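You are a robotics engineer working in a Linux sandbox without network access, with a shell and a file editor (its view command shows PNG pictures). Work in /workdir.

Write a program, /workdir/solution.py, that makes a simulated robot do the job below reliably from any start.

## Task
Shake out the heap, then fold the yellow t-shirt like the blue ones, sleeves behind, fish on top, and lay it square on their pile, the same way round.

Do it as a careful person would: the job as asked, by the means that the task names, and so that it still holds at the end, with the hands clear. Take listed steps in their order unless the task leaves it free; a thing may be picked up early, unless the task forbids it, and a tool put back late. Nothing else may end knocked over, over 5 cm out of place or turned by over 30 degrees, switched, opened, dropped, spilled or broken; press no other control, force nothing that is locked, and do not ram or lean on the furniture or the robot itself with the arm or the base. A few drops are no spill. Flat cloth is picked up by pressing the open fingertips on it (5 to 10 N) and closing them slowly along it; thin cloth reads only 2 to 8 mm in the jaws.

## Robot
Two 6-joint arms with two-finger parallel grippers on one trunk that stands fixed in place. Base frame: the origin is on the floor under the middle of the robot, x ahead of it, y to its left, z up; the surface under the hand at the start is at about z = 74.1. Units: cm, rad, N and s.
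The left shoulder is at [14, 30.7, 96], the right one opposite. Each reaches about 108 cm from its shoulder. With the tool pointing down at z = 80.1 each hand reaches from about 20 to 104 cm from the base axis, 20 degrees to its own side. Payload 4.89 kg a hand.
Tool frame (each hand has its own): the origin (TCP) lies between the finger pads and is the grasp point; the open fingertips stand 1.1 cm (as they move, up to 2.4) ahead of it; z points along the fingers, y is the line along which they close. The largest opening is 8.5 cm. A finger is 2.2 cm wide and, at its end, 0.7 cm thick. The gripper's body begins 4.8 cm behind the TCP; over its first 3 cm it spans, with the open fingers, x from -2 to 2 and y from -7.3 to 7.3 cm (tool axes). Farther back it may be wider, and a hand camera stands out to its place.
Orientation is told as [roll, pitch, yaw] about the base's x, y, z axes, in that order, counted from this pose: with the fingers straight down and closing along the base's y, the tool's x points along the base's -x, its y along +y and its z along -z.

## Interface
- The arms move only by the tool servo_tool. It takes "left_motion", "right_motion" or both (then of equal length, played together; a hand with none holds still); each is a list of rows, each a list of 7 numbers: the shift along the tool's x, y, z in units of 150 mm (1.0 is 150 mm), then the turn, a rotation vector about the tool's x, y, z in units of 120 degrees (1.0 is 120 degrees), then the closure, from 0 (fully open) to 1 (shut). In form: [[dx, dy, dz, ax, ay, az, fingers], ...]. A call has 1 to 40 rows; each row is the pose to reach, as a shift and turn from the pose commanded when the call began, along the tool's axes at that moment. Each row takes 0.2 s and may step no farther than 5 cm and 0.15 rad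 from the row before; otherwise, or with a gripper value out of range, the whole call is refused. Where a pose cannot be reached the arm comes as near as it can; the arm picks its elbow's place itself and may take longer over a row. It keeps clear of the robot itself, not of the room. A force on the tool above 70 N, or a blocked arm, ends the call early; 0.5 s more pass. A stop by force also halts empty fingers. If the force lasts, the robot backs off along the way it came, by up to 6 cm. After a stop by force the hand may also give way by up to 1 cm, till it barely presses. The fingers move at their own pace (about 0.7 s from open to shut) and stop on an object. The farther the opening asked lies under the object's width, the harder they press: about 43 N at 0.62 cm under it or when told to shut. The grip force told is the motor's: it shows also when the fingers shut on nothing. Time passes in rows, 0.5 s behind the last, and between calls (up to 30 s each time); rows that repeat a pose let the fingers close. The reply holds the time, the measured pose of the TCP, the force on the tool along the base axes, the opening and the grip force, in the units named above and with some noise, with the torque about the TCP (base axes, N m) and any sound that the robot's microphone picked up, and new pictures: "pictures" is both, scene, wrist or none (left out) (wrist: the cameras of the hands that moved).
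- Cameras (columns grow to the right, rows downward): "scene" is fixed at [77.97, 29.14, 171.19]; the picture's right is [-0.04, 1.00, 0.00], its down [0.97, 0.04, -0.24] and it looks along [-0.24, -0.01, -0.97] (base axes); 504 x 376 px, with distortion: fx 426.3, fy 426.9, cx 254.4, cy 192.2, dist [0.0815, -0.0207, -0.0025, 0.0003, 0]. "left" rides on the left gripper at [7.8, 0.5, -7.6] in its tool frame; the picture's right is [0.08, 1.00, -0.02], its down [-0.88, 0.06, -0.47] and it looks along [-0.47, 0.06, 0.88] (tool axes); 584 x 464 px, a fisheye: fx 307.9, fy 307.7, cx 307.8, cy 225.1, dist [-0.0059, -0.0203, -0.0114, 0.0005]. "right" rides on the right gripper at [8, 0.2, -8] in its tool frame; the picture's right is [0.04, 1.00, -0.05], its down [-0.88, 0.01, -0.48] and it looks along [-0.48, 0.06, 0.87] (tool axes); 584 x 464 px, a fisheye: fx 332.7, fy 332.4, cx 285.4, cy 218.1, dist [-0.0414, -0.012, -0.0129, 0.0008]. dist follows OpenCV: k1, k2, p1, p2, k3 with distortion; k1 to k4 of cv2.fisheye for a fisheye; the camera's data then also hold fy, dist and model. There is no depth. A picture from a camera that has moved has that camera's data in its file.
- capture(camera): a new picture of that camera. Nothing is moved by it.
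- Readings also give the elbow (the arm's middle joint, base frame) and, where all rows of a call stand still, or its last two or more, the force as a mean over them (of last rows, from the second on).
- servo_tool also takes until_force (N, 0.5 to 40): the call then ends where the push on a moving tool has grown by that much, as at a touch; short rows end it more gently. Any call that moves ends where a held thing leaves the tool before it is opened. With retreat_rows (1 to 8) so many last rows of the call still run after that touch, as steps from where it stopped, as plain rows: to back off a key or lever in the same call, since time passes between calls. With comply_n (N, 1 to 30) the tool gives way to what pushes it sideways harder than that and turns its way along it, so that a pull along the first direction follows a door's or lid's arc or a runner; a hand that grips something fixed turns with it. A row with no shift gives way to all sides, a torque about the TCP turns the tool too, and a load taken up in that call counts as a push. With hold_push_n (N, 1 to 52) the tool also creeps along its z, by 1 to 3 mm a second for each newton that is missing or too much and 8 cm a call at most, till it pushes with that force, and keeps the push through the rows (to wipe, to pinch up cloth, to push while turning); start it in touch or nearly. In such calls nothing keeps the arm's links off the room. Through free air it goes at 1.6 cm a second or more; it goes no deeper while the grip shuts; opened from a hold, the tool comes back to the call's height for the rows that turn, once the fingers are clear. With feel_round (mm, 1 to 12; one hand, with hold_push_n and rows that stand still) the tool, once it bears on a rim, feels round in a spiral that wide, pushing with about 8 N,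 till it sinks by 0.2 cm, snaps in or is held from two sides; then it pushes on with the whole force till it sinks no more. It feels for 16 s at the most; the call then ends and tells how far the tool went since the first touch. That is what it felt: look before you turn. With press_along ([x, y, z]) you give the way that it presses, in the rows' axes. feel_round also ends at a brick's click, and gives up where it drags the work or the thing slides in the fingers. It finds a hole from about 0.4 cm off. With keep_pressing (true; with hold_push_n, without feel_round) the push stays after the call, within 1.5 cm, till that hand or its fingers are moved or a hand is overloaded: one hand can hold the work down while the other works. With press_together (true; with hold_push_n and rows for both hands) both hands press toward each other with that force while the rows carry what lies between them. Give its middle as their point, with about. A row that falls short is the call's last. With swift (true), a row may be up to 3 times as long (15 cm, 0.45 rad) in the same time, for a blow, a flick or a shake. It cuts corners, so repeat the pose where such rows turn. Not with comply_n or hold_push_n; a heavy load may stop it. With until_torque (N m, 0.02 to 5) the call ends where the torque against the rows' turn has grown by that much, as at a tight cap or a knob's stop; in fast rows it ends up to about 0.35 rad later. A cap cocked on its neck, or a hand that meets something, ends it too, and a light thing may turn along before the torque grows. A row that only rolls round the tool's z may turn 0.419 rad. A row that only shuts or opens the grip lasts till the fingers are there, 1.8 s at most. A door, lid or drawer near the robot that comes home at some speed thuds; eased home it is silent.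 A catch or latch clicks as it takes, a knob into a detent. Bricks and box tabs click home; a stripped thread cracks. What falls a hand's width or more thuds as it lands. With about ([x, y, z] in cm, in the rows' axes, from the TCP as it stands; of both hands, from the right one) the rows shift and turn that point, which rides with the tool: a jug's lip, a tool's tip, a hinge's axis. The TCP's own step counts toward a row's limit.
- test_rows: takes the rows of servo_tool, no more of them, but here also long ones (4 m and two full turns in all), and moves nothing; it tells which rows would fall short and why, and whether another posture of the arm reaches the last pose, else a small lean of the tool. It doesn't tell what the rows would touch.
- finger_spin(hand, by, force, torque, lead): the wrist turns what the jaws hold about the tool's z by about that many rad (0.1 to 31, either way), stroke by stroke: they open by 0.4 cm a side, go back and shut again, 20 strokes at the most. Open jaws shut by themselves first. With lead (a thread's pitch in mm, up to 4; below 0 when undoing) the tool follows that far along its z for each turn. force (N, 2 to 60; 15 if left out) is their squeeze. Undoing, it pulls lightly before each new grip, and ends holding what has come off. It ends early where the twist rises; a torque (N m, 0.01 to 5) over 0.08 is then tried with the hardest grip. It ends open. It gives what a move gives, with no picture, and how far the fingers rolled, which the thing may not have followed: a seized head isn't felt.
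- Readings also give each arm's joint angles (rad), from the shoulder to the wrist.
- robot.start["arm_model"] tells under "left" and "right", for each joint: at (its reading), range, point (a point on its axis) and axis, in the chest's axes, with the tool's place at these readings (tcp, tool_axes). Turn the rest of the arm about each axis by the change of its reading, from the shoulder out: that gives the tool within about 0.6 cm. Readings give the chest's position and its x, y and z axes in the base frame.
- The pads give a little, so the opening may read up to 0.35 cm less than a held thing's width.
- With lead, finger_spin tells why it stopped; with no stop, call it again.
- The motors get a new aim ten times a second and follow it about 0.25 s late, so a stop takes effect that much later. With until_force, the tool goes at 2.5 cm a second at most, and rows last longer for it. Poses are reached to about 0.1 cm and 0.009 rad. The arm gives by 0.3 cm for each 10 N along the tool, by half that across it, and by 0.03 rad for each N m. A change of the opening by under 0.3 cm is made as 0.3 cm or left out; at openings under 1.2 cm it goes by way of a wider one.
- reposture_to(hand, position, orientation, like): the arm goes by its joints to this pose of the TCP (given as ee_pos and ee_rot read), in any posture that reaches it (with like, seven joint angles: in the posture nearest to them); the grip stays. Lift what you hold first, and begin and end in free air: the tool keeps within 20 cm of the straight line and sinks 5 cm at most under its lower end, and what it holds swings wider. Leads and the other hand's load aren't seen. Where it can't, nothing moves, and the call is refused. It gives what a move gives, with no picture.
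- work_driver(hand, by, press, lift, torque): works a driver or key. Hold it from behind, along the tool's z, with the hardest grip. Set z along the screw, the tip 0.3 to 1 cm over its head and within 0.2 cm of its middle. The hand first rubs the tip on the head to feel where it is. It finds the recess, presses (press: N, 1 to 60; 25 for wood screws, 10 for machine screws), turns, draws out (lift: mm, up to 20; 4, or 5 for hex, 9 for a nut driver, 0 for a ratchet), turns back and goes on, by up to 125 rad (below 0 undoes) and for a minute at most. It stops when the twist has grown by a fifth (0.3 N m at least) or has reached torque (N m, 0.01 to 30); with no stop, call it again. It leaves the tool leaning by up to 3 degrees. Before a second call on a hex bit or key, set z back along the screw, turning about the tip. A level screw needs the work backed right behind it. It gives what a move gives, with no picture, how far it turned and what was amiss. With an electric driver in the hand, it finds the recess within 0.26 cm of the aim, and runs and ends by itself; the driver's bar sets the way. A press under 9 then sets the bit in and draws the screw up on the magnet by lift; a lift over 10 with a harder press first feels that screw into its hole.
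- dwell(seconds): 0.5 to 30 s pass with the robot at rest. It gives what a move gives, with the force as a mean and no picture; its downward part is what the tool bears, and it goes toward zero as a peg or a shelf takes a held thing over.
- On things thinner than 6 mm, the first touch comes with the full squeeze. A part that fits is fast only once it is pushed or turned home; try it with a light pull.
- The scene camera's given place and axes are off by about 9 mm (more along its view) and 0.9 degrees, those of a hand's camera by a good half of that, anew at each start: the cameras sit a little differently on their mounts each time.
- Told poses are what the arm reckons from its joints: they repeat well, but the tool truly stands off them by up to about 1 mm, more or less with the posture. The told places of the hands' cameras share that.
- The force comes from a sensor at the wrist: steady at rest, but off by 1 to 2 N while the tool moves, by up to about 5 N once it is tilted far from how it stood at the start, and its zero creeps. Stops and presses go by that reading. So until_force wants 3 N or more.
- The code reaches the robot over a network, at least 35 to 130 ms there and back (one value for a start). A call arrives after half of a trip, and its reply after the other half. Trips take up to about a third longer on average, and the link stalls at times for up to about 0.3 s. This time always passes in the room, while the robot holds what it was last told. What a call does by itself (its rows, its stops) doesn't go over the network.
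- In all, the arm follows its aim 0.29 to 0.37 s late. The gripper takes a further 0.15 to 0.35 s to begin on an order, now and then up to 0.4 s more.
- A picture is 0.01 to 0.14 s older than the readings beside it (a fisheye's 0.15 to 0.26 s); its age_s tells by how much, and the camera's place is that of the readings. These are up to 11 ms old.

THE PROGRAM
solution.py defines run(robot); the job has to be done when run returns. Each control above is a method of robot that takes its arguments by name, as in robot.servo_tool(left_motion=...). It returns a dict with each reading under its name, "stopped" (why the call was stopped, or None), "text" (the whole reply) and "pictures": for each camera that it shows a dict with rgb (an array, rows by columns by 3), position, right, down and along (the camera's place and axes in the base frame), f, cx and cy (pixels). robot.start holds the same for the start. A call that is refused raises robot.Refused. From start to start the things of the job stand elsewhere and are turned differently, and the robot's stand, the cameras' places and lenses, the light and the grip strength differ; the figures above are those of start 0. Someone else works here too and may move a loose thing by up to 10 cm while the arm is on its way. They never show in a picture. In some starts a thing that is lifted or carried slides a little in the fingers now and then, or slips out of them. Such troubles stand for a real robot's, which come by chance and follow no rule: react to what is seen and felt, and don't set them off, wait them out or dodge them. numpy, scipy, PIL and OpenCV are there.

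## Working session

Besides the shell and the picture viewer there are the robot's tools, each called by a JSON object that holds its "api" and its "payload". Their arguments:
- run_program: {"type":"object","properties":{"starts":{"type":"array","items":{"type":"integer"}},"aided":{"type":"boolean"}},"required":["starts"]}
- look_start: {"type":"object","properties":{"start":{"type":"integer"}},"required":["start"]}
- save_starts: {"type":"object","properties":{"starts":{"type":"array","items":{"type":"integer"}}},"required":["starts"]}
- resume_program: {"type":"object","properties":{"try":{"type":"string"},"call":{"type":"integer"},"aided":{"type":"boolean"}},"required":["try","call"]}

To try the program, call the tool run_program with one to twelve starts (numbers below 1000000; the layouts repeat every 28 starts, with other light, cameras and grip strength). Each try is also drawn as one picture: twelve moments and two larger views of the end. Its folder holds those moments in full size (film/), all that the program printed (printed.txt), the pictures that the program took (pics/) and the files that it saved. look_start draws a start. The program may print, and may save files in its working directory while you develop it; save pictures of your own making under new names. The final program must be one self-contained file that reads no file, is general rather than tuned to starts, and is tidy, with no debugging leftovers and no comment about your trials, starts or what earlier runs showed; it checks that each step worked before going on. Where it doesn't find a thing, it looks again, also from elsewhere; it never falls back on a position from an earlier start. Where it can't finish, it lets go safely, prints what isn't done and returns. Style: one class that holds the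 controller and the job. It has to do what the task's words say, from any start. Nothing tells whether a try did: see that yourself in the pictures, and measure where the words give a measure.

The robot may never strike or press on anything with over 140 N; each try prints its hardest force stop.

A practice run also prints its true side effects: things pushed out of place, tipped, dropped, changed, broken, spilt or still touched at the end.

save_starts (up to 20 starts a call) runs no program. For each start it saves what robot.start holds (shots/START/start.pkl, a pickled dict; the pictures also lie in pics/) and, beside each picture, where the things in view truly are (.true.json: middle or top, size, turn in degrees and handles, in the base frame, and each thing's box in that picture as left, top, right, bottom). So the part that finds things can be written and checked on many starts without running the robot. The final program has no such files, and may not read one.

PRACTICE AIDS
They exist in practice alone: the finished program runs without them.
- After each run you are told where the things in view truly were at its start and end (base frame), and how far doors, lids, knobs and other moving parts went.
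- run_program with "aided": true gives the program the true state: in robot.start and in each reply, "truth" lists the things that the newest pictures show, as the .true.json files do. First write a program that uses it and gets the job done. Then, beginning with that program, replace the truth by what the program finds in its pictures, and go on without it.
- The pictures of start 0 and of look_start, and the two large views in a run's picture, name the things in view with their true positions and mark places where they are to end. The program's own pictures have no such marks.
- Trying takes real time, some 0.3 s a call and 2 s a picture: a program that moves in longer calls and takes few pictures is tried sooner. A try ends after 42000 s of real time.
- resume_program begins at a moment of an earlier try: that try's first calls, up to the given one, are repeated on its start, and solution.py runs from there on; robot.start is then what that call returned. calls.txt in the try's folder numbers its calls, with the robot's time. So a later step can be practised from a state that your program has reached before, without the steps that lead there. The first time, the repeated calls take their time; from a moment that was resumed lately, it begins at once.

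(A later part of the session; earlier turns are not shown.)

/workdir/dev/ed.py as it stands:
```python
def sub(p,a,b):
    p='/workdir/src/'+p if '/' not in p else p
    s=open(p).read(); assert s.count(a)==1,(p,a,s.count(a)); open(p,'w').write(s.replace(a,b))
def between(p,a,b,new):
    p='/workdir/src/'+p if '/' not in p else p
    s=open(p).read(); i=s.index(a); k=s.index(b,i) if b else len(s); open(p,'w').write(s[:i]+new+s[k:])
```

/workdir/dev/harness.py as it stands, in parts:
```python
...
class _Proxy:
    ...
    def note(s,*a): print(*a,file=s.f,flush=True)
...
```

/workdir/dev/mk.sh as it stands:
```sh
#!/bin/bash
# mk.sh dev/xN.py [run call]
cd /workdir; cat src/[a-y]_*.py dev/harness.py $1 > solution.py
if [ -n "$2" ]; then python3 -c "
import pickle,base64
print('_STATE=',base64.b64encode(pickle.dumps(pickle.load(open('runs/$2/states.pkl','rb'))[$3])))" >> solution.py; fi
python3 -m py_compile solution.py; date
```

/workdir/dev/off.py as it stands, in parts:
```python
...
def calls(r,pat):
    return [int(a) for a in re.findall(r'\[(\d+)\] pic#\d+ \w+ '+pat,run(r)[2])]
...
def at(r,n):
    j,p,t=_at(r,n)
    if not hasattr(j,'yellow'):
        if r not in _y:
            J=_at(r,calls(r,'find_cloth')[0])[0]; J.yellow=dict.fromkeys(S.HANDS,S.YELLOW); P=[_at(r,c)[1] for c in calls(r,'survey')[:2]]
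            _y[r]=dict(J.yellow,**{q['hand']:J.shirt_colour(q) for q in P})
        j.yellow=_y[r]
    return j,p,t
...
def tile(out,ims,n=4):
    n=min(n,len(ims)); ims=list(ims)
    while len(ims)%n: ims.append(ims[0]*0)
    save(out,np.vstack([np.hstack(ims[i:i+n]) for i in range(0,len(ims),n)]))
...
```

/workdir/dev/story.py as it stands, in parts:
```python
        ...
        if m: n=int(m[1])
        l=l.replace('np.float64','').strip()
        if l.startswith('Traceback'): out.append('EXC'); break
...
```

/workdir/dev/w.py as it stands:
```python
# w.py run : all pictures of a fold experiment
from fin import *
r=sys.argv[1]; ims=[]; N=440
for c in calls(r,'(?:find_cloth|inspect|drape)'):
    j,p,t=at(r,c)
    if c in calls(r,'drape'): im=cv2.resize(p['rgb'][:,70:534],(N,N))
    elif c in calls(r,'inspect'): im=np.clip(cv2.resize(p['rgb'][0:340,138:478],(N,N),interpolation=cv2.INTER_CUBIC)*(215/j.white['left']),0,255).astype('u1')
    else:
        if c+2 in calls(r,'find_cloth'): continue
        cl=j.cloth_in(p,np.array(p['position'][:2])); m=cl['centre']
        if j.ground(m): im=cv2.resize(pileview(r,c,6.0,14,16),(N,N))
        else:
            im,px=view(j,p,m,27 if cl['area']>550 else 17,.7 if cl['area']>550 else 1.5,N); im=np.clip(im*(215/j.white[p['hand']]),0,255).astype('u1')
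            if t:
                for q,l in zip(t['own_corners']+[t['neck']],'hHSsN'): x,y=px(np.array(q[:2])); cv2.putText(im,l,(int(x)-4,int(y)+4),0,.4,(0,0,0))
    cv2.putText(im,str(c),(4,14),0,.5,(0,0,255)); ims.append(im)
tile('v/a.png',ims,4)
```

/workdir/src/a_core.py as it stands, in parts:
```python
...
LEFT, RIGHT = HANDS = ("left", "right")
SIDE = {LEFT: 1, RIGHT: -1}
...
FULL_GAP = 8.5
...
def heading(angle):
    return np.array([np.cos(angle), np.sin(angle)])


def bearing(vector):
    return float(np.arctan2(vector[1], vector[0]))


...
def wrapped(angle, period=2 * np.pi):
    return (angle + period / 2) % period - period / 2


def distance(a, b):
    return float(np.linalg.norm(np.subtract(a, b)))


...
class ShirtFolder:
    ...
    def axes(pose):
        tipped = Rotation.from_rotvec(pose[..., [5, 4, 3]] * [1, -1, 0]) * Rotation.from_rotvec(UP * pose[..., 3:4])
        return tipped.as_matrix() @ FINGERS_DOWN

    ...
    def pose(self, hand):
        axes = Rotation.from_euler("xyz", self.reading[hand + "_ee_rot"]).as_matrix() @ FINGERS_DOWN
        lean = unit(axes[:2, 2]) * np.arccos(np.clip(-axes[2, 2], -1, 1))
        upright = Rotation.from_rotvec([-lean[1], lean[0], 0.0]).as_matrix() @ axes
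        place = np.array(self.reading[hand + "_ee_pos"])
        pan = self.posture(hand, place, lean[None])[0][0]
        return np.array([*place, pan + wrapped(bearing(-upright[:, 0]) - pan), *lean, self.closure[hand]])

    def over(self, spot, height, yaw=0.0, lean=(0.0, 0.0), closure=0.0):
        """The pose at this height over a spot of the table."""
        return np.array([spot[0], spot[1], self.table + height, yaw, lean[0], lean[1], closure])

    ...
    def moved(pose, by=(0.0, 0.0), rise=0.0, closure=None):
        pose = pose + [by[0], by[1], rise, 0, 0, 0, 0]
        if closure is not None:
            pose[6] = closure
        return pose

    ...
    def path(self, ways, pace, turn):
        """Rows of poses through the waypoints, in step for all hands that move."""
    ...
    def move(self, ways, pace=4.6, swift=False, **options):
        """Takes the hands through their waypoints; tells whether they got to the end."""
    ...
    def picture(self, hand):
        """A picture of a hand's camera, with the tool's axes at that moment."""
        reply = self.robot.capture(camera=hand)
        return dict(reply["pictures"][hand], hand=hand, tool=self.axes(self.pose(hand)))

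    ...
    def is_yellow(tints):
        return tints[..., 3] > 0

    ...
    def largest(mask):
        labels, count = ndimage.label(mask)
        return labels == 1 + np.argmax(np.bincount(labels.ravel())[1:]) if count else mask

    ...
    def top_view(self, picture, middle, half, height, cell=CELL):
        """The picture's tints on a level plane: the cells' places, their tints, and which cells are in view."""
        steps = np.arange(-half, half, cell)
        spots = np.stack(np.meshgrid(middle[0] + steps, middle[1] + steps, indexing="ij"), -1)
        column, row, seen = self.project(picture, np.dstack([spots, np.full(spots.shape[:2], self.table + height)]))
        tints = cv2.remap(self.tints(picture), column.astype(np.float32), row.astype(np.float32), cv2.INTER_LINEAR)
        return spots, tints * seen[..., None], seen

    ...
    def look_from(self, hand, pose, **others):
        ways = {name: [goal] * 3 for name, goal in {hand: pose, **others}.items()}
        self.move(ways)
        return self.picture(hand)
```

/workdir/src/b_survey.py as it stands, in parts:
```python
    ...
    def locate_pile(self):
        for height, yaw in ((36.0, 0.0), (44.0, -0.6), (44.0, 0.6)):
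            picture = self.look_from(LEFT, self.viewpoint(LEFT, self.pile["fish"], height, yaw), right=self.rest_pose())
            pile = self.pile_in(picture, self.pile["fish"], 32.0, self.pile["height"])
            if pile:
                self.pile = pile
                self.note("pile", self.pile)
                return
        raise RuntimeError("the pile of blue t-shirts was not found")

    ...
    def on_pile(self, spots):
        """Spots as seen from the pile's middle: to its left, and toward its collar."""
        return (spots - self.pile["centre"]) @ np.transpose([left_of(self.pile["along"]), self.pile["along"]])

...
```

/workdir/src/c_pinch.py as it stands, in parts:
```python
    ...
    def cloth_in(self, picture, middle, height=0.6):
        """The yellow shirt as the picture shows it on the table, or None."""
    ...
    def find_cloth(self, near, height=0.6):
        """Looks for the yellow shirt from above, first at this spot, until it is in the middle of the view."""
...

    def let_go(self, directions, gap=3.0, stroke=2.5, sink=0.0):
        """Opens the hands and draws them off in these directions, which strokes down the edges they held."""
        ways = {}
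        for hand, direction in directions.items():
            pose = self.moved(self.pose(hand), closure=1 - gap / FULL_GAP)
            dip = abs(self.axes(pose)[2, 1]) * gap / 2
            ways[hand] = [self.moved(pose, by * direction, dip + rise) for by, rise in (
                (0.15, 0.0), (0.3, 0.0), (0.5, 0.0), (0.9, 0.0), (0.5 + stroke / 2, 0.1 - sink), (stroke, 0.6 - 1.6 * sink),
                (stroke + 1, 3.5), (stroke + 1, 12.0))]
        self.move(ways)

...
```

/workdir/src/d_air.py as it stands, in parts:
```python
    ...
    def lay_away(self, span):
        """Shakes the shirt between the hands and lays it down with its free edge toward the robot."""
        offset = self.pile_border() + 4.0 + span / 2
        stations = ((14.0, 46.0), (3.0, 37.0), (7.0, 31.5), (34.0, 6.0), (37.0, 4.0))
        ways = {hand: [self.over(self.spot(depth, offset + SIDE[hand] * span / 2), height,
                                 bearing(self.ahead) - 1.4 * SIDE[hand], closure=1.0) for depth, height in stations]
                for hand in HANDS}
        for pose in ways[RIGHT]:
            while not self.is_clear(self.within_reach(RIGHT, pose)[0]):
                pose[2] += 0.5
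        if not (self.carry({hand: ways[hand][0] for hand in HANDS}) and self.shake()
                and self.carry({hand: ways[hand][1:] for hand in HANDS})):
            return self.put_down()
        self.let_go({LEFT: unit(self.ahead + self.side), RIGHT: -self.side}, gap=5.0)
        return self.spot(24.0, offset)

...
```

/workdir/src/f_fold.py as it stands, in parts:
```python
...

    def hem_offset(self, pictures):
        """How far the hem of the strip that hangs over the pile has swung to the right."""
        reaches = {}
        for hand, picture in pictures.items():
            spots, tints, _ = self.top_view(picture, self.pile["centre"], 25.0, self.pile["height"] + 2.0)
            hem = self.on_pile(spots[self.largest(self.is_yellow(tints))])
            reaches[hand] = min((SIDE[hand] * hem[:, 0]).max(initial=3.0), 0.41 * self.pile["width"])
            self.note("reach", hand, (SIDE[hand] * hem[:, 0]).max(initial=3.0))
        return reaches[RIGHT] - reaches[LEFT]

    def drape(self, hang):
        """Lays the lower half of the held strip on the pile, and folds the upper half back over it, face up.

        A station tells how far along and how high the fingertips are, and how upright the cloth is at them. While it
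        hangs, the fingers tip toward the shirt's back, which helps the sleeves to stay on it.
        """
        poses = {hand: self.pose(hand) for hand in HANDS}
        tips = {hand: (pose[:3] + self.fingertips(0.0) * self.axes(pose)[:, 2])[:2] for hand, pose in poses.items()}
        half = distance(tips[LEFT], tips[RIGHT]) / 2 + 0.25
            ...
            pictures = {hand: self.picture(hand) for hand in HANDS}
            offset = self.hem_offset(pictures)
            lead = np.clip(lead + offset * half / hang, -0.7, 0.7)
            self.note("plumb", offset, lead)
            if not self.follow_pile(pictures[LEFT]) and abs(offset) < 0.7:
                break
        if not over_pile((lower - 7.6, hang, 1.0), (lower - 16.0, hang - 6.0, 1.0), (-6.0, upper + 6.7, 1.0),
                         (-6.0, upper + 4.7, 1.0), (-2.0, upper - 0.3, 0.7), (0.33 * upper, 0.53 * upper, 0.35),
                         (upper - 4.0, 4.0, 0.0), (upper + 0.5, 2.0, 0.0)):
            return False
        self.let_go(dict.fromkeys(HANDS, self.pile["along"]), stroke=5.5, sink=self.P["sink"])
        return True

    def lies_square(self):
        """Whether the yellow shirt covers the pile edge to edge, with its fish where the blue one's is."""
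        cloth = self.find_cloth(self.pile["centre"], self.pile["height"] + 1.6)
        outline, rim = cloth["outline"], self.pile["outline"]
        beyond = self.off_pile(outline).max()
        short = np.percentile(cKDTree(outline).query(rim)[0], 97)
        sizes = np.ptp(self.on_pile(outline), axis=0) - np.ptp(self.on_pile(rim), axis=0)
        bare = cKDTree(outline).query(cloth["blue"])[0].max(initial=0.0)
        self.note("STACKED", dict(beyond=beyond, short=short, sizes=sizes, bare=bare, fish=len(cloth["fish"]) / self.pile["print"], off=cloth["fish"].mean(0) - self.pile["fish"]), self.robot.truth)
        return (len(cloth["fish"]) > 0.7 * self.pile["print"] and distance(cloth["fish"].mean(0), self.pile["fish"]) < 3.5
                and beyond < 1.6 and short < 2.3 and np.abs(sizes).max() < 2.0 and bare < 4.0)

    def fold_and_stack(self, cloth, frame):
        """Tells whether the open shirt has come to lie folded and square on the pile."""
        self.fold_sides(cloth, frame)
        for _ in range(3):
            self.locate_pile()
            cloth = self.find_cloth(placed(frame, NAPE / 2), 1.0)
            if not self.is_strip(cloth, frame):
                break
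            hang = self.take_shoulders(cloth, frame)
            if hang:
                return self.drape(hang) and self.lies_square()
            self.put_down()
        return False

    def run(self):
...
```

```bash
cd /workdir; for r in runs/015*; do echo $r $(grep VARIANT $r/log.txt); grep -B1 "let_go<drape" $r/log.txt | grep -v let_go | cut -c1-200; grep STACKED $r/log.txt | sed 's/np.float64//g' | cut -c1-220; done; cat dev/end.py; cat dev/fin.py
```

```text
runs/015_start0 VARIANT 6.3 0.0
[170] over_pile<drape rows=17 t=360.6 real=4286 | l [78.2, 12.9, 82.5] Fz 1.0 gap 0.32 | r [78.6, -2.2, 82.5] Fz 1.5 gap 0.35 
STACKED {'beyond': (0.8602480978417901), 'short': (1.3240955328917356), 'sizes': array([-0.53461294,  1.26330784]), 'bare': (0.0), 'fish': (1.0142387732749178), 'off': array([1.04727212, 0.23942575])} {'name': 'yellow t-
runs/015_start10 VARIANT 5.4 0.6 s.note('VARIANT',s.P['half'],s.P['sink']); s.run()
[199] over_pile<drape rows=17 t=425.7 real=4991 | l [77.7, -1.1, 81.3] Fz 1.0 gap 0.51 | r [69.1, -11.8, 81.4] Fz 3.1 gap 0.47 
STACKED {'beyond': (1.1361561474352797), 'short': (1.741477143461067), 'sizes': array([-0.4770533 ,  0.19517692]), 'bare': (0.0), 'fish': (0.9899441340782122), 'off': array([ 3.60640422, -0.15388736])} {'name': 'yellow t
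runs/015_start13 VARIANT 5.4 0.0
[200] over_pile<drape rows=17 t=417.5 real=5256 | l [76.7, -1.6, 81.7] Fz 0.6 gap 0.31 | r [70.0, -13.6, 81.8] Fz 2.0 gap 0.47 
STACKED {'beyond': (0.6224600080319824), 'short': (1.090355279141322), 'sizes': array([0.51243266, 0.55230257]), 'bare': (0.0), 'fish': (0.7991169977924945), 'off': array([ 1.17790074, -1.12674397])} {'name': 'yellow t-s
runs/015_start14 VARIANT 6.3 0.6 s.note('VARIANT',s.P['half'],s.P['sink']); s.run()
[203] over_pile<drape rows=17 t=415.8 real=5367 | l [66.1, 14.8, 83.2] Fz 0.6 gap 0.56 | r [66.0, -0.3, 83.2] Fz 0.0 gap 0.53 
runs/015_start16 VARIANT 6.3 0.6 s.note('VARIANT',s.P['half'],s.P['sink']); s.run()
runs/015_start17 VARIANT 5.4 0.6
[182] over_pile<drape rows=17 t=366.5 real=4655 | l [79.9, 3.5, 83.3] Fz 0.3 gap 0.43 | r [75.7, -9.4, 83.3] Fz 3.8 gap 0.51 
STACKED {'beyond': (1.425449205135557), 'short': (1.5669290482172304), 'sizes': array([1.10927935, 0.26012139]), 'bare': (0.0), 'fish': (0.8268817204301075), 'off': array([ 1.55987532, -0.98474105])} {'name': 'yellow t-s
runs/015_start20 VARIANT 6.3 0.0
[154] over_pile<drape rows=18 t=342.6 real=3843 | l [71.9, 17.8, 82.6] Fz -0.3 gap 0.45 | r [67.4, 3.5, 82.6] Fz 0.5 gap 0.28 
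STACKED {'beyond': (67.7285968446579), 'short': (42.1898851019216), 'sizes': array([31.28898973, 13.20205097]), 'bare': (0.0), 'fish': (0.0), 'off': array([nan, nan])} {'name': 'yellow t-shirt', 'centre': [62.4, 11.9, 79
runs/015_start21 VARIANT 5.4 0.6 s.note('VARIANT',s.P['half'],s.P['sink']); s.run()
[165] over_pile<drape rows=17 t=371.4 real=4066 | l [71.2, 14.6, 81.4] Fz 0.1 gap 0.44 | r [65.2, 2.3, 81.4] Fz 2.8 gap 0.53 
STACKED {'beyond': (1.7279458287206584), 'short': (1.6837875714554236), 'sizes': array([ 1.22115907, -0.11901216]), 'bare': (0.0), 'fish': (0.9827784156142365), 'off': array([ 2.4863195 , -1.04211609])} {'name': 'yellow 
runs/015_start26 VARIANT 6.3 0.6 s.note('VARIANT',s.P['half'],s.P['sink']); s.run()
runs/015_start27 VARIANT 6.3 0.0
[128] over_pile<drape rows=17 t=281.5 real=2798 | l [67.9, 18.2, 83.1] Fz 1.4 gap 0.44 | r [62.7, 4.0, 83.1] Fz 0.5 gap 0.53 
STACKED {'beyond': (1.4561781878281632), 'short': (1.8550788248369476), 'sizes': array([0.39750302, 0.43662225]), 'bare': (0.0), 'fish': (0.9354120267260579), 'off': array([ 2.11383405, -0.74851208])} {'name': 'yellow t-
runs/015_start3 VARIANT 5.4 0.0
[136] over_pile<drape rows=17 t=307.5 real=2941 | l [71.2, 14.9, 81.5] Fz 2.2 gap 0.39 | r [66.7, 2.0, 81.6] Fz 2.5 gap 0.7 
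STACKED {'beyond': (1.4427359378812614), 'short': (1.6698082516129793), 'sizes': array([0.79871468, 0.53505652]), 'bare': (0.0), 'fish': (0.8845738942826321), 'off': array([ 1.51716766, -0.59811089])} {'name': 'yellow t-
runs/015_start5 VARIANT 5.4 0.0 s.note('VARIANT',s.P['half'],s.P['sink']); s.run()
# end.py prefix starts... : final pictures (top, two sides) of each try
from fin import *
pre=sys.argv[1]; ims=[]; N=400
for s in sys.argv[2:]:
    r=f'{pre}_start{s}'
    strip=calls(r,'find_cloth<fold_and_stack')
    fin=calls(r,'find_cloth<lies_square')
    j,p,t=at(r,strip[0]); cl=j.cloth_in(p,np.array(p['position'][:2]))
    im,px=view(j,p,cl['centre'],25,1.2,N); im=np.clip(im*(215/j.white[p['hand']]),0,255).astype('u1'); cv2.putText(im,s,(4,14),0,.5,(0,0,255)); ims.append(im)
    ims.append(cv2.resize(pileview(r,fin[0],5.8,14,16),(N,N)))
    ins=calls(r,'inspect')[:2]
    for c in ins:
        j,p,t=at(r,c); ims.append(np.clip(cv2.resize(p['rgb'][0:340,138:478],(N,N),interpolation=cv2.INTER_CUBIC)*(215/j.white['left']),0,255).astype('u1'))
    ims+=[ims[0]*0]*(2-len(ins))
tile('v/a.png',ims,4)
from off import *
def pileview(r,c,h=5.0,k=12,half=17):
    j,p,t=at(r,c); b=j._blue; o=np.array(b['centre'][:2]); e=S.heading(np.radians(b['yaw']+90)); a=-S.left_of(e)
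    X,Y=np.meshgrid(np.arange(-half,half,1/k),np.arange(half,-half,-1/k)); P=o+X[...,None]*a+Y[...,None]*e
    cc,rr,ok=j.project(p,np.dstack([P,np.full_like(X,j.table+h)])); im=cv2.remap(p['rgb'],cc.astype('f4'),rr.astype('f4'),cv2.INTER_CUBIC)
    px=lambda x,y:(int((x+half)*k),int((half-y)*k)); w,l=b['size'][0]/2,b['size'][1]/2
    cv2.rectangle(im,px(-w,l),px(w,-l),(255,0,0)); cv2.rectangle(im,px(-w-2.5,l+2.5),px(w+2.5,-l-2.5),(120,120,120))
    if t:
        for q,n in zip(t['own_corners']+[t['neck']],'hHSsN'): d=np.array(q[:2])-o; x,y=px(d@a,d@e); cv2.putText(im,n,(x-4,y+4),0,.45,(0,0,0))
    cv2.putText(im,f'{r} c{c} h{h}',(4,im.shape[0]-6),0,.5,(0,0,255)); return im
if __name__=='__main__':
    tile('v/a.png',[pileview(sys.argv[1],int(c),h) for c in sys.argv[2:] for h in(3.0,4.5,6)],3)
```

```bash
cd /workdir; cat > dev/x5.py <<'EOF'
_CAP=5400
class Dev(ShirtFolder):
    def inspect(s,c,z=0):
        for yaw in (-1.5,1.5):
            y=bearing(s.pile['along'])+yaw; s.look_from(LEFT,s.over(c-14*heading(y),z+13,y,0.85*heading(y)))
        s.move({LEFT:s.moved(s.pose(LEFT),rise=15)})
    def tell(s,w):
        t=s.robot.truth; s.note('ERR',w,'top',t['top_z']-s.table,'centre',s.on_pile(np.array(t['centre'][:2])).round(1),'hem',s.on_pile(np.array(t['own_corners'])[:2,:2]).round(1).tolist(),'neck',s.on_pile(np.array(t['neck'][:2])).round(1), 'blue',s.robot.blue['centre'],s.robot.blue['yaw'])
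    def dev(s):
        s.picture(LEFT); s.tell('before')
        e=s.pile['along']; R=1.0
        ways={h:[s.moved(s.pose(h),by*e,rise,1-3/FULL_GAP) for by,rise in ((.1,.3*R),(.2,.6*R),(.3,R),(.6,R),(3,R),(5.5,R-.3),(6.5,3.5),(6.5,12))] for h in HANDS}
        s.move(ways)
        s.lies_square(); s.tell('draped'); s.inspect(s.pile['centre'],4)
EOF
python3 - <<'EOF'
import re
p='/workdir/src/b_survey.py'; t=open(p).read()
t=t.replace('self.note("pile", self.pile)','self.note("pile", {k: np.round(v, 2).tolist() for k, v in self.pile.items() if k != "outline"})'); open(p,'w').write(t)
EOF
dev/mk.sh dev/x5.py 017_start18 14
```

```text
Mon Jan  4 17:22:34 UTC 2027
```

{"api": "resume_program", "payload": {"try": "017_start18", "call": 103, "aided": true}}

```text
start 18: the program ran to its end; ended at 241 s after 9 calls; force stops 0; side effects: none; picture: runs/018_start18/film.png
truly, at the start (base frame, cm): yellow t-shirt middle [75.4, 28.0, 77.2], its own corners (two of the hem, then the upper outer ends) [[82.3, 27.3, 74.0], [76.7, 28.0, 74.0], [73.6, 37.6, 73.9], [80.5, 19.3, 74.4]], the middle of its top edge [66.5, 29.5, 74.0], 21% lying open; folded blue t-shirt middle [75.7, -1.3, 77.0], turned -62.0 degrees; folded blue t-shirt middle [76.3, -0.8, 74.8], turned -65.0 degrees
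truly, at the end (base frame, cm): yellow t-shirt middle [76.6, 0.1, 79.6], its own corners (two of the hem, then the upper outer ends) [[86.2, 4.1, 78.8], [84.2, 1.1, 78.2], [77.3, 4.8, 80.8], [77.1, 3.1, 79.5]], the middle of its top edge [86.9, 4.0, 78.9], 25% lying open; folded blue t-shirt middle [75.7, -1.3, 77.0], turned -62.0 degrees; folded blue t-shirt middle [76.3, -0.8, 74.8], turned -65.0 degrees; sewing basket middle [104.8, -12.5, 77.3], turned 82.0 degrees
```

```bash
cd /workdir; cut -c1-330 runs/018_start18/log.txt | sed 's/np.float64//g'; python3 dev/w.py 018_start18
```

```text
[1] pic#1 left dev<run ([[84.1, 4.0, 79.0], [83.7, 1.4, 78.8], [75.3, 3.5, 80.3], [75.2, 1.6, 79.4]], [80.0, 1.3, 80.5], 0.23)
ERR before top 8.753998464627443 centre [ 0.2 -0.5] hem [[0.5, 10.0], [-1.6, 8.4]] neck [0.1 5.1] blue [75.7, -1.3, 77.0] -62.0
[2] dev<run rows=9 t=225.3 real=43 | l [83.9, 9.6, 94.1] Fz -0.9 gap 3.04 | r [88.6, -0.5, 94.1] Fz -0.6 gap 2.96 
[3] find_cloth<lies_square rows=17 t=229.5 real=50 | l [72.5, 2.2, 115.7] Fz 0.2 gap 8.51 | r [47.9, -50.0, 105.6] Fz 0.2 gap 8.51 
[4] pic#2 left find_cloth<lies_square ([[86.2, 4.1, 78.8], [84.2, 1.1, 78.2], [77.3, 4.8, 80.8], [77.1, 3.1, 79.5]], [86.9, 4.0, 78.9], 0.25)
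STACKED {'beyond': (2.7848721641117233), 'short': (2.9103287420484034), 'sizes': array([1.28720304, 1.31532835]), 'bare': (2.727367837965108), 'fish': (0.8446088794926004), 'off': array([1.537613 , 2.3287146])} {'name': 'yellow t-shirt', 'centre': [76.6, 0.1, 79.6], 'corners': [[65.0, 4.5,
ERR draped top 8.453998464627446 centre [0.7 1.5] hem [[-0.4, 11.9], [-2.1, 8.7]] neck [-0.8 12.4] blue [75.7, -1.3, 77.0] -62.0
[5] inspect<dev rows=12 t=232.9 real=53 | l [68.1, 10.6, 90.7] Fz 0.4 gap 8.51 
[6] pic#3 left inspect<dev ([[86.2, 4.1, 78.8], [84.2, 1.1, 78.2], [77.3, 4.8, 80.8], [77.1, 3.1, 79.5]], [86.9, 4.0, 78.9], 0.25)
[7] inspect<dev rows=27 t=239.2 real=58 | l [81.5, -13.9, 90.9] Fz -0.3 gap 8.51 
[8] pic#4 left inspect<dev ([[86.2, 4.1, 78.8], [84.2, 1.1, 78.2], [77.3, 4.8, 80.8], [77.1, 3.1, 79.5]], [86.9, 4.0, 78.9], 0.25)
[9] inspect<dev rows=4 t=241.0 real=59 | l [81.5, -14.0, 105.8] Fz -0.1 gap 8.51 
```

View /workdir/v/a.png

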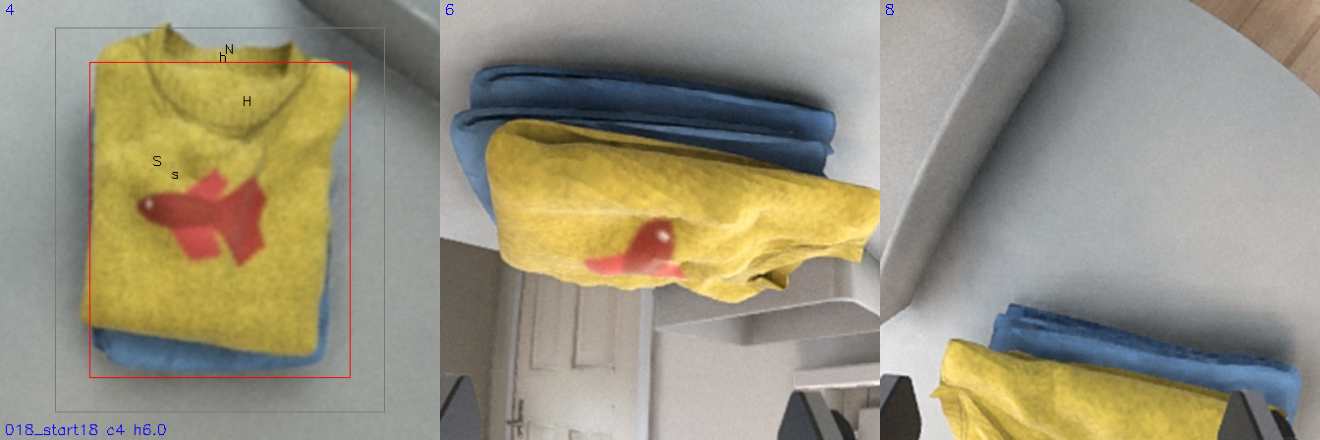

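```bash
cd /workdir; sed -i 's/R=1.0/R=2.0/' dev/x5.py; dev/mk.sh dev/x5.py 017_start18 14
```

```text
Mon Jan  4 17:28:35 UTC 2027
```

{"api": "resume_program", "payload": {"try": "017_start18", "call": 103, "aided": true}}

```text
start 18: the program ran to its end; ended at 242 s after 9 calls; force stops 0; side effects: none; picture: runs/019_start18/film.png
truly, at the start (base frame, cm): yellow t-shirt middle [75.4, 28.0, 77.2], its own corners (two of the hem, then the upper outer ends) [[82.3, 27.3, 74.0], [76.7, 28.0, 74.0], [73.6, 37.6, 73.9], [80.5, 19.3, 74.4]], the middle of its top edge [66.5, 29.5, 74.0], 21% lying open; folded blue t-shirt middle [75.7, -1.3, 77.0], turned -62.0 degrees; folded blue t-shirt middle [76.3, -0.8, 74.8], turned -65.0 degrees
truly, at the end (base frame, cm): yellow t-shirt middle [75.1, -1.2, 79.6], its own corners (two of the hem, then the upper outer ends) [[84.2, 3.8, 79.0], [83.7, 1.6, 78.8], [75.1, 3.4, 80.6], [75.1, 1.5, 79.4]], the middle of its top edge [84.8, 4.0, 79.5], 25% lying open; folded blue t-shirt middle [75.7, -1.3, 77.0], turned -62.0 degrees; folded blue t-shirt middle [76.3, -0.8, 74.8], turned -65.0 degrees; sewing basket middle [104.8, -12.5, 77.3], turned 82.0 degrees
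```

```bash
cd /workdir; grep -E "ERR|STACK" runs/019_start18/log.txt | cut -c1-330  | sed 's/np.float64//g'; python3 dev/w.py 019_start18
```

```text
ERR before top 8.753998464627443 centre [ 0.2 -0.5] hem [[0.5, 10.0], [-1.6, 8.4]] neck [0.1 5.1] blue [75.7, -1.3, 77.0] -62.0
STACKED {'beyond': (0.0499741130958693), 'short': (1.3030078265897027), 'sizes': array([ 0.16569124, -0.66087584]), 'bare': (0.0), 'fish': (0.8033826638477801), 'off': array([0.03146551, 0.64176117])} {'name': 'yellow t-shirt', 'centre': [75.1, -1.2, 79.6], 'corners': [[63.0, 1.5, 79.4], [
ERR draped top 8.55399846462744 centre [ 0.2 -0.4] hem [[0.3, 10.0], [-1.4, 8.5]] neck [ 0.2 10.6] blue [75.7, -1.3, 77.0] -62.0
```

View /workdir/v/a.png

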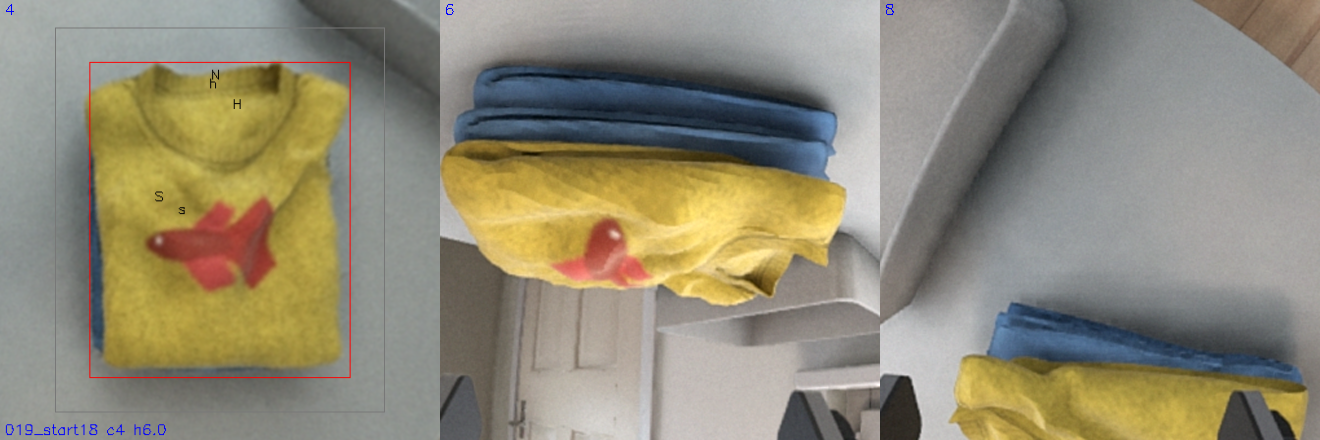

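```bash
cd /workdir; cat dev/off.py dev/ed.py dev/t10.py; cat > dev/t12.py <<'EOF'
from fin import *
import glob
for d in sorted(glob.glob('runs/01[2-9]*')):
    r=d[5:]
    try: cs=calls(r,'find_cloth<lies_square')
    except Exception as e: continue
    if not cs: continue
    j,p,t=at(r,cs[0]); cl=j.cloth_in(p,j.pile['centre'],j.pile['height']+1.6)
    if not cl: print(r,None); continue
    o=j.on_pile(cl['outline']); sp=j.on_pile(cl['spots'])
    c,sz,a=cv2.minAreaRect(o.astype('f4')); a=np.degrees(S.wrapped(np.radians(a),np.pi/2))
    lo,hi=np.percentile(sp,[10,90],axis=0); pad=(hi-lo)/8
    out=np.r_[lo-pad-o.min(0),o.max(0)-hi-pad]
    print(r,'fill %.2f fillpile %.2f turn %.1f'%(cl['area']/sz[0]/sz[1],cl['area']/np.ptp(o,axis=0).prod(),a),'stick',out.round(1),'edges',np.r_[-o.min(0),o.max(0)].round(1)-np.tile([j.pile['width']/2,j.pile['length']/2],2).round(1),'fish %.2f'%(len(cl['fish'])/j.pile['print']))
EOF
python3 dev/t12.py
```

```text
# offline access to a run's job state and pictures
import sys,glob,pickle,re,json,importlib; sys.path.insert(0,'/workdir/dev'); sys.path.insert(0,'/workdir')
import numpy as np, cv2
from cam import load,save
import solution as S
_c={}
def run(r):
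    r=r if r.startswith('runs') else 'runs/'+r
    if r not in _c:
        files=[f for f in sorted(glob.glob(r+'/pics/*.png')) if not f.split('/')[-1].startswith('000')]
        _c[r]=(pickle.load(open(r+'/states.pkl','rb')),files,open(r+'/log.txt').read())
    return _c[r]
def calls(r,pat):
    return [int(a) for a in re.findall(r'\[(\d+)\] pic#\d+ \w+ '+pat,run(r)[2])]
def _at(r,n):
    st,files,_=run(r); s=st[n]; j=S.ShirtFolder.__new__(S.ShirtFolder); j.__dict__.update(s); j.reading=s['_reading']; j.note=lambda *a:None
    p=None
    if s['_pic']:
        f=files[len(files)-max(v['_pic'] or 0 for v in st.values())+s['_pic']-1]; p=load(f); h='left' if 'left' in f.split('/')[-1] else 'right'
        p=dict(p,hand=h,tool=j.axes(j.pose(h)),file=f)
    return j,p,s['_truth']
_y={}
def at(r,n):
    j,p,t=_at(r,n)
    if not hasattr(j,'yellow'):
        if r not in _y:
            J=_at(r,calls(r,'find_cloth')[0])[0]; J.yellow=dict.fromkeys(S.HANDS,S.YELLOW); P=[_at(r,c)[1] for c in calls(r,'survey')[:2]]
            _y[r]=dict(J.yellow,**{q['hand']:J.shirt_colour(q) for q in P})
        j.yellow=_y[r]
    return j,p,t
def view(j,p,mid,half,height=.7,N=600):
    st=(np.arange(N)+.5)*2*half/N; X,Y=np.meshgrid(mid[0]+half-st,mid[1]+half-st,indexing='ij')
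    c,r,ok=j.project(p,np.dstack([X,Y,np.full_like(X,j.table+height)]))
    im=cv2.remap(p['rgb'],c.astype('f4'),r.astype('f4'),cv2.INTER_CUBIC); im[~ok]=0
    px=lambda q:np.round(np.stack([(mid[1]+half-np.asarray(q)[...,1]),(mid[0]+half-np.asarray(q)[...,0])],-1)*N/2/half).astype(np.int32)
    return im,px
def tile(out,ims,n=4):
    n=min(n,len(ims)); ims=list(ims)
    while len(ims)%n: ims.append(ims[0]*0)
    save(out,np.vstack([np.hstack(ims[i:i+n]) for i in range(0,len(ims),n)]))
def fixz(j,h=3.45):
    j.mount_error=j.mount_error.copy(); j.mount_error[2]+=j.pile['height']-h; j.pile=dict(j.pile,height=h)
def sub(p,a,b):
    p='/workdir/src/'+p if '/' not in p else p
    s=open(p).read(); assert s.count(a)==1,(p,a,s.count(a)); open(p,'w').write(s.replace(a,b))
def between(p,a,b,new):
    p='/workdir/src/'+p if '/' not in p else p
    s=open(p).read(); i=s.index(a); k=s.index(b,i) if b else len(s); open(p,'w').write(s[:i]+new+s[k:])
from off import *
from fake import setup
import time
np.set_printoptions(precision=2,suppress=True)
def cloth(frame,poly):
    from scipy import ndimage
    o=S.resampled(S.placed(frame,np.vstack([poly,poly[:1]])),.4)
    if cv2.contourArea(o.astype('f4'),True)>0:o=o[::-1]
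    g=np.stack(np.meshgrid(np.arange(0,130,.5),np.arange(-60,110,.5),indexing='ij'),-1); m=np.zeros(g.shape[:2],'u1')
    cv2.fillPoly(m,[np.round((o[:,::-1]-[-60,0])/.5).astype('i4')],1); sp=g[m>0]
    return dict(outline=o,spots=sp,centre=sp.mean(0),area=len(sp)/4,fish=np.zeros((0,2)))
for n in map(int,sys.argv[1:]) if sys.argv[1:] else range(28):
    f,j=setup(S,n); j.follow_pile=lambda:False; j.middle=[(20.,25.),(21.5,16.5)]; notes=[]; j.note=lambda *a:notes.append(a)
    b=[t for t in f.things if 'basket' in t['name']]
    if b:
        b=b[0]; e=S.heading(np.radians(b['yaw'])); j.obstacles=np.array([np.array(b['centre'][:2])+u*b['size'][0]/2*e+v*b['size'][1]/2*S.left_of(e) for u in(-1,0,1) for v in(-1,0,1)])
    t=time.time(); g=j.folding_place(); dt=time.time()-t
    G=g; c=cloth(g,S.both_sides(S.HALF_SHIRT))
    print(n,'vm %.0f'%j.pile_border(),'ahead %.2f'%S.bearing(j.ahead),'along %.2f'%S.bearing(j.pile['along']),'goal',g,'off %.1f'%j.off_pile(c['outline']).min(),'depth %.0f..%.0f'%(j.depth(c['outline']).min(),j.depth(c['outline']).max()),'%.1fs'%dt)
    j.move({'right':j.rest_pose(),'left':j.viewpoint('left',c['centre'],44,0)})
    r=[]
    j.lay_by_shoulders(c,g); r.append([a[1] for a in notes if a[0]=='first'])
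    j.move({'right':j.rest_pose(),'left':j.viewpoint('left',c['centre'],44,0)})
    for side in(-1,1):
        for fn in(j.fold_flank,j.fold_sleeve): fn(c,g,side,9.2); j.move({'left':j.viewpoint('left',c['centre'],44,0)})
    c2=cloth(g,np.array([[-9,0],[-9,41],[9,41],[9,0.]]))
    hang=j.take_shoulders(c2,g); r.append(hang and j.drape(hang)); j.move({'right':j.rest_pose(),'left':j.viewpoint('left',j.pile['centre'],44,0)})
    print('    ',r,f.warn); print('    ',[[g and (round(float(S.wrapped(S.bearing(g['sweep'])-G[2],np.pi)),1),round(float(np.linalg.norm(g['lean'])),2)) for g in a[-1].values()] for a in notes if a[0]=='grips'][:3])
015_start0 fill 0.91 fillpile 0.90 turn -1.0 stick [0.1 0.4 0.4 1.3] edges [ 0.1  0.9 -0.6  0.3] fish 1.01
015_start10 fill 0.95 fillpile 0.86 turn 5.6 stick [1.  0.4 0.9 0.8] edges [-0.2 -1.1 -0.3  1.3] fish 0.99
015_start13 fill 0.93 fillpile 0.89 turn -3.6 stick [0.6 0.2 0.4 1.3] edges [ 0.1 -0.3  0.4  0.7] fish 0.80
015_start17 fill 0.91 fillpile 0.85 turn -6.5 stick [1.1 0.1 0.8 1.6] edges [ 1.  -1.4  0.1  1.4] fish 0.83
015_start20 fill 0.93 fillpile 0.90 turn 3.2 stick [0.9 0.2 0.3 1. ] edges [ 2.2 -1.4  0.1  0.6] fish 0.77
015_start21 fill 0.92 fillpile 0.86 turn -6.3 stick [1.5 0.2 0.7 1. ] edges [ 1.8 -1.4 -0.4  1.4] fish 0.98
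015_start27 fill 0.94 fillpile 0.91 turn -3.2 stick [0.5 0.3 0.5 1. ] edges [ 0.6 -1.1 -0.1  1.5] fish 0.94
015_start3 fill 0.93 fillpile 0.89 turn -3.0 stick [0.6 0.1 0.6 1.2] edges [ 0.8 -1.2 -0.2  1.4] fish 0.88
016_start18 fill 0.96 fillpile 0.96 turn 0.0 stick [0.1 0.1 0.2 0.6] edges [-0.6  0.3 -0.3  0. ] fish 0.76
017_start18 fill 0.90 fillpile 0.78 turn 10.0 stick [1.9 1.3 1.  1.2] edges [ 0.3 -4.3  0.9  4.7] fish 0.85
018_start18 fill 0.91 fillpile 0.79 turn 9.2 stick [1.9 1.1 0.9 1.3] edges [ 0.6 -1.7  0.5  2.8] fish 0.84
019_start18 fill 0.90 fillpile 0.90 turn 0.5 stick [0.9 0.1 0.8 0.3] edges [ 0.  -0.8  0.  -0.1] fish 0.80
```

```bash
cd /workdir; python3 - <<'EOF'
import sys; sys.path.insert(0,'dev')
from ed import *
between('f_fold.py','    def lies_square','    def fold_and_stack','''    def lies_square(self):
        """Whether the yellow shirt covers the pile edge to edge, with nothing sticking out and its fish on top."""
        cloth = self.find_cloth(self.pile["centre"], self.pile["height"] + 1.6)
        first, low, high, last = np.percentile(self.on_pile(cloth["spots"]), [0, 10, 90, 100], axis=0)
        overhang = np.array([-first, last]) - [self.pile["width"] / 2, self.pile["length"] / 2]
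        sticking_out = np.array([low - first, last - high]) - (high - low) / 8
        bare = cKDTree(cloth["outline"]).query(cloth["blue"])[0].max(initial=0.0)
        self.note("STACKED", overhang.round(1).tolist(), sticking_out.round(1).tolist(), "fill", round(cloth["area"] / np.prod(last - first), 2), "bare", round(bare, 1), "fish", round(len(cloth["fish"]) / self.pile["print"], 2), (cloth["fish"].mean(0) - self.pile["fish"]).round(1), self.robot.truth)
        return (np.abs([*overhang, overhang.sum(0)]).max() < 1.9 and sticking_out.max() < 1.6 and bare < 4.0
                and cloth["area"] > 0.84 * np.prod(last - first) and len(cloth["fish"]) > 0.55 * self.pile["print"]
                and distance(cloth["fish"].mean(0), self.pile["fish"]) < 3.5)

''')
between('f_fold.py','    def hem_offset','    def drape','''    def hem_offset(self, pictures):
        """How far the hem of the strip that hangs over the pile has swung to the right."""
        usual = 0.36 * self.pile["width"]
        reaches = {}
        for hand, picture in pictures.items():
            spots, tints, seen = self.top_view(picture, self.pile["centre"], 25.0, self.pile["height"] + 2.0)
            across = SIDE[hand] * self.on_pile(spots)[..., 0] * self.largest(self.is_yellow(tints))
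            cut_off = ndimage.binary_dilation(~seen, iterations=3).flat[np.argmax(across)]
            reaches[hand] = np.clip(across.max(), usual if cut_off else 3.0, usual + 1.0)
            self.note("reach", hand, across.max(), cut_off)
        return reaches[RIGHT] - reaches[LEFT]

''')
sub('f_fold.py','''(upper - 4.0, 4.0, 0.0), (upper + 0.5, 2.0, 0.0)):''','''(upper - 3.5, 4.6, 0.0), (upper + 0.6, 3.0, 0.0)):''')
sub('f_fold.py','''stroke=5.5, sink=self.P["sink"])''','''stroke=5.5, clearance=self.P["clear"], sink=0.6)''')
sub('c_pinch.py','''stroke=2.5, sink=0.0):''','''stroke=2.5, clearance=0.0, sink=0.0):''')
sub('c_pinch.py','''dip = abs(self.axes(pose)[2, 1]) * gap / 2''','''dip = clearance + abs(self.axes(pose)[2, 1]) * gap / 2''')
sub('/workdir/dev/t10.py','j.follow_pile=lambda:False;','j.follow_pile=lambda p:False; j.hem_offset=lambda p:1.0; j.picture=lambda h:None;')
EOF
cat > dev/x3.py <<'EOF'
_CAP=8000
ShirtFolder.P=dict(fy=7.0,fy2=7.0,fc=1.1,sc=0.2,sa=0.58,hold=5.4,half=5.4,splay=0.4,clear=0.8,tip=0.3)
class Dev(ShirtFolder):
    def __init__(s,r):
        super().__init__(r); import zlib; k=zlib.crc32(r.start['pictures']['left']['rgb'].tobytes())
        s.P=dict(s.P,tip=(0.3,0.5)[k%2])
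    def inspect(s,c,z=0):
        for yaw in (-1.5,1.5):
            y=bearing(s.pile['along'])+yaw; s.look_from(LEFT,s.over(c-14*heading(y),z+13,y,0.85*heading(y)))
        s.move({LEFT:s.moved(s.pose(LEFT),rise=15)})
    def lies_square(s):
        r=super().lies_square(); s.note('ERR',r); s.inspect(s.pile['centre'],4); return r
    def dev(s):
        s.note('VARIANT',s.P['tip']); s.run()
EOF
dev/mk.sh dev/x3.py; cd dev; time python3 t10.py 2>&1 | cut -c1-220
```

```text
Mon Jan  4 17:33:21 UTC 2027
0 vm 56 ahead 0.01 along 0.00 goal [88.53 32.9   2.69  1.  ] off 4.2 depth 4..52 0.2s
     [[-8.0], True] []
     [[(0.0, 0.0), (0.0, 0.0)], [(0.0, 0.4), (0.0, 0.4)]]
1 vm 56 ahead -0.04 along -0.19 goal [90.65 25.3   2.64  1.  ] off 8.0 depth 8..56 0.2s
     [[-8.0], True] []
     [[(0.0, 0.0), (0.0, 0.0)], [(-0.0, 0.4), (-0.0, 0.4)]]
2 vm 44 ahead -0.20 along -0.42 goal [94.8  12.21  2.79  1.  ] off 8.3 depth 6..51 0.2s
     [[-8.0], True] []
     [[(0.0, 0.0), (0.0, 0.0)], [(0.0, 0.4), (0.0, 0.4)]]
3 vm 61 ahead 0.08 along -0.31 goal [88.53 33.47  2.64  1.  ] off 5.5 depth 8..57 0.2s
     [[-8.0], True] []
     [[(0.0, 0.0), (0.0, 0.05)], [(0.0, 0.4), (0.0, 0.4)]]
4 vm 46 ahead 0.05 along 0.03 goal [89.05 27.85  2.64  1.  ] off 6.1 depth 6..55 0.2s
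     [[-8.0], True] []
     [[(0.0, 0.0), (0.0, 0.0)], [(-0.0, 0.4), (-0.0, 0.4)]]
5 vm 58 ahead 0.13 along 0.26 goal [88.45 36.03  2.74  1.  ] off 2.6 depth 10..58 0.2s
     [[-8.0], True] []
     [[(0.0, 0.0), (0.0, 0.0)], [(-0.0, 0.4), (-0.0, 0.4)]]
6 vm 60 ahead -0.06 along -0.26 goal [91.73 26.22  2.59  1.  ] off 6.1 depth 6..54 0.2s
     [[-8.0], True] [('<module>', {'left jump': 0.46})]
     [[(0.0, 0.0), (0.0, 0.0)], [(0.0, 0.4), (0.0, 0.4)]]
7 vm 52 ahead -0.17 along -0.33 goal [95.31 15.95  2.69  1.  ] off 8.6 depth 6..53 0.2s
     [[-8.0], True] []
     [[(0.0, 0.0), (0.0, 0.0)], [(0.0, 0.4), (0.0, 0.4)]]
8 vm 55 ahead -0.05 along 0.24 goal [91.93 25.42  2.64  1.  ] off 6.4 depth 6..54 0.2s
     [[-8.0], True] []
     [[(0.0, 0.0), (0.0, 0.0)], [(0.0, 0.4), (0.0, 0.4)]]
9 vm 48 ahead -0.10 along 0.35 goal [92.06 17.49  2.84  1.  ] off 6.8 depth 6..52 0.2s
     [[-8.0], True] [('over_pile<drape', {'near': 1.4})]
     [[(0.0, 0.0), (0.0, 0.0)], [(0.0, 0.4), (0.0, 0.4)]]
10 vm 67 ahead -0.26 along -0.65 goal [94.14 20.32  2.54  1.  ] off 7.3 depth 4..52 0.2s
     [[-8.0], True] []
     [[(0.0, 0.0), (0.0, 0.0)], [(0.0, 0.4), (0.0, 0.4)]]
11 vm 52 ahead 0.14 along -0.37 goal [89.03 30.49  2.64  1.  ] off 6.0 depth 10..59 0.2s
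     [[-8.0], True] []
     [[(0.0, 0.0), (0.0, 0.0)], [(-0.0, 0.4), (-0.0, 0.4)]]
12 vm 63 ahead 0.02 along -0.38 goal [87.48 31.05  2.59  1.  ] off 6.2 depth 6..55 0.2s
     [[-8.0], True] []
     [[(0.0, 0.0), (0.0, 0.05)], [(0.0, 0.4), (0.0, 0.4)]]
13 vm 59 ahead -0.15 along -0.54 goal [95.88 20.57  2.59  1.  ] off 7.8 depth 3..51 0.2s
     [[-8.0], True] []
     [[(0.0, 0.0), (0.0, 0.0)], [(0.0, 0.4), (0.0, 0.4)]]
14 vm 54 ahead 0.11 along -0.03 goal [88.15 31.73  2.69  1.  ] off 5.9 depth 10..59 0.2s
     [[-8.0], True] []
     [[(0.0, 0.0), (0.0, 0.0)], [(0.0, 0.4), (0.0, 0.4)]]
15 vm 41 ahead 0.18 along -0.07 goal [86.74 24.45  2.74  1.  ] off 7.0 depth 10..59 0.2s
     [[-8.0], True] []
     [[(0.0, 0.0), (0.0, 0.0)], [(-0.0, 0.4), (-0.0, 0.4)]]
16 vm 55 ahead -0.17 along -0.38 goal [93.23 18.45  2.69  1.  ] off 8.4 depth 6..53 0.2s
     [[-8.0], True] []
     [[(0.0, 0.0), (0.0, 0.0)], [(-0.0, 0.4), (-0.0, 0.4)]]
17 vm 45 ahead 0.14 along -0.33 goal [89.61 25.98  2.69  1.  ] off 6.7 depth 10..59 0.2s
     [[-8.0], True] []
     [[(0.0, 0.0), (0.0, 0.0)], [(-0.0, 0.4), (-0.0, 0.4)]]
18 vm 60 ahead -0.09 along 0.49 goal [94.   28.02  2.64  1.  ] off 4.5 depth 4..52 0.2s
     [[-8.0], True] [('over_pile<drape', {'near': 1.7})]
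     [[(0.0, 0.0), (0.0, 0.0)], [(0.0, 0.4), (0.0, 0.4)]]
19 vm 68 ahead -0.15 along -0.14 goal [91.15 29.    2.59  1.  ] off 4.9 depth 4..52 0.2s
     [[-8.0], True] []
     [[(0.0, 0.0), (0.0, 0.0)], [(0.0, 0.4), (0.0, 0.4)]]
20 vm 65 ahead 0.04 along -0.33 goal [87.86 34.7   2.59  1.  ] off 4.7 depth 10..59 0.2s
     [[-8.0], True] []
     [[(0.0, 0.0), (0.0, 0.15)], [(0.0, 0.4), (0.0, 0.55)]]
21 vm 69 ahead -0.06 along -0.45 goal [88.91 31.49  2.54  1.  ] off 5.3 depth 3..52 0.2s
     [[-8.0], True] []
     [[(0.0, 0.0), (0.0, 0.15)], [(-0.0, 0.4), (0.1, 0.5)]]
22 vm 54 ahead -0.25 along -0.31 goal [95.57 15.93  2.69  1.  ] off 8.6 depth 6..52 0.2s
     [[-8.0], True] []
     [[(0.0, 0.0), (0.0, 0.0)], [(0.0, 0.4), (0.0, 0.4)]]
23 vm 45 ahead 0.02 along 0.05 goal [91.62 23.92  2.69  1.  ] off 6.6 depth 6..54 0.2s
     [[-8.0], True] []
     [[(0.0, 0.0), (0.0, 0.0)], [(0.0, 0.4), (0.0, 0.4)]]
24 vm 54 ahead 0.08 along -0.10 goal [89.13 29.02  2.64  1.  ] off 5.7 depth 10..59 0.2s
     [[-8.0], True] []
     [[(0.0, 0.0), (0.0, 0.0)], [(0.0, 0.4), (0.0, 0.4)]]
25 vm 43 ahead 0.19 along -0.37 goal [87.9  25.57  2.69  1.  ] off 7.6 depth 10..59 0.2s
     [[-8.0], True] []
     [[(0.0, 0.0), (0.0, 0.0)], [(-0.0, 0.4), (-0.0, 0.4)]]
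26 vm 60 ahead 0.06 along 0.19 goal [89.48 35.32  2.69  1.  ] off 2.4 depth 8..56 0.2s
     [[-8.0], True] []
     [[(0.0, 0.0), (0.0, 0.05)], [(-0.0, 0.4), (-0.0, 0.4)]]
27 vm 58 ahead 0.19 along -0.37 goal [82.81 40.18  2.69  1.  ] off 7.7 depth 10..59 0.2s
     [[-8.0], True] [('pinch<lay_by_shoulders', {'shoulder': 5.1}), ('pinch<lay_by_shoulders', {'shoulder': 5.4}), ('let_go<lay_by_shoulders', {'shoulder': 5.0}), ('pinch<take_shoulders', {'shoulder': 5.9}), ('pinch<take
     [[(0.0, 0.0), (0.0, 0.1)], [(-0.0, 0.4), (-0.0, 0.5)]]
real	0m50.041s
user	0m50.127s
sys	0m0.084s
```

```bash
cd /workdir; sed -i 's/offset = self.pile_border() + 4.0 + span \/ 2/offset = self.pile_border() + 5.0 + span \/ 2/' src/d_air.py; dev/mk.sh dev/x3.py; cp -r src dev/src_020
```

```text
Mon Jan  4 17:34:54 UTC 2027
```

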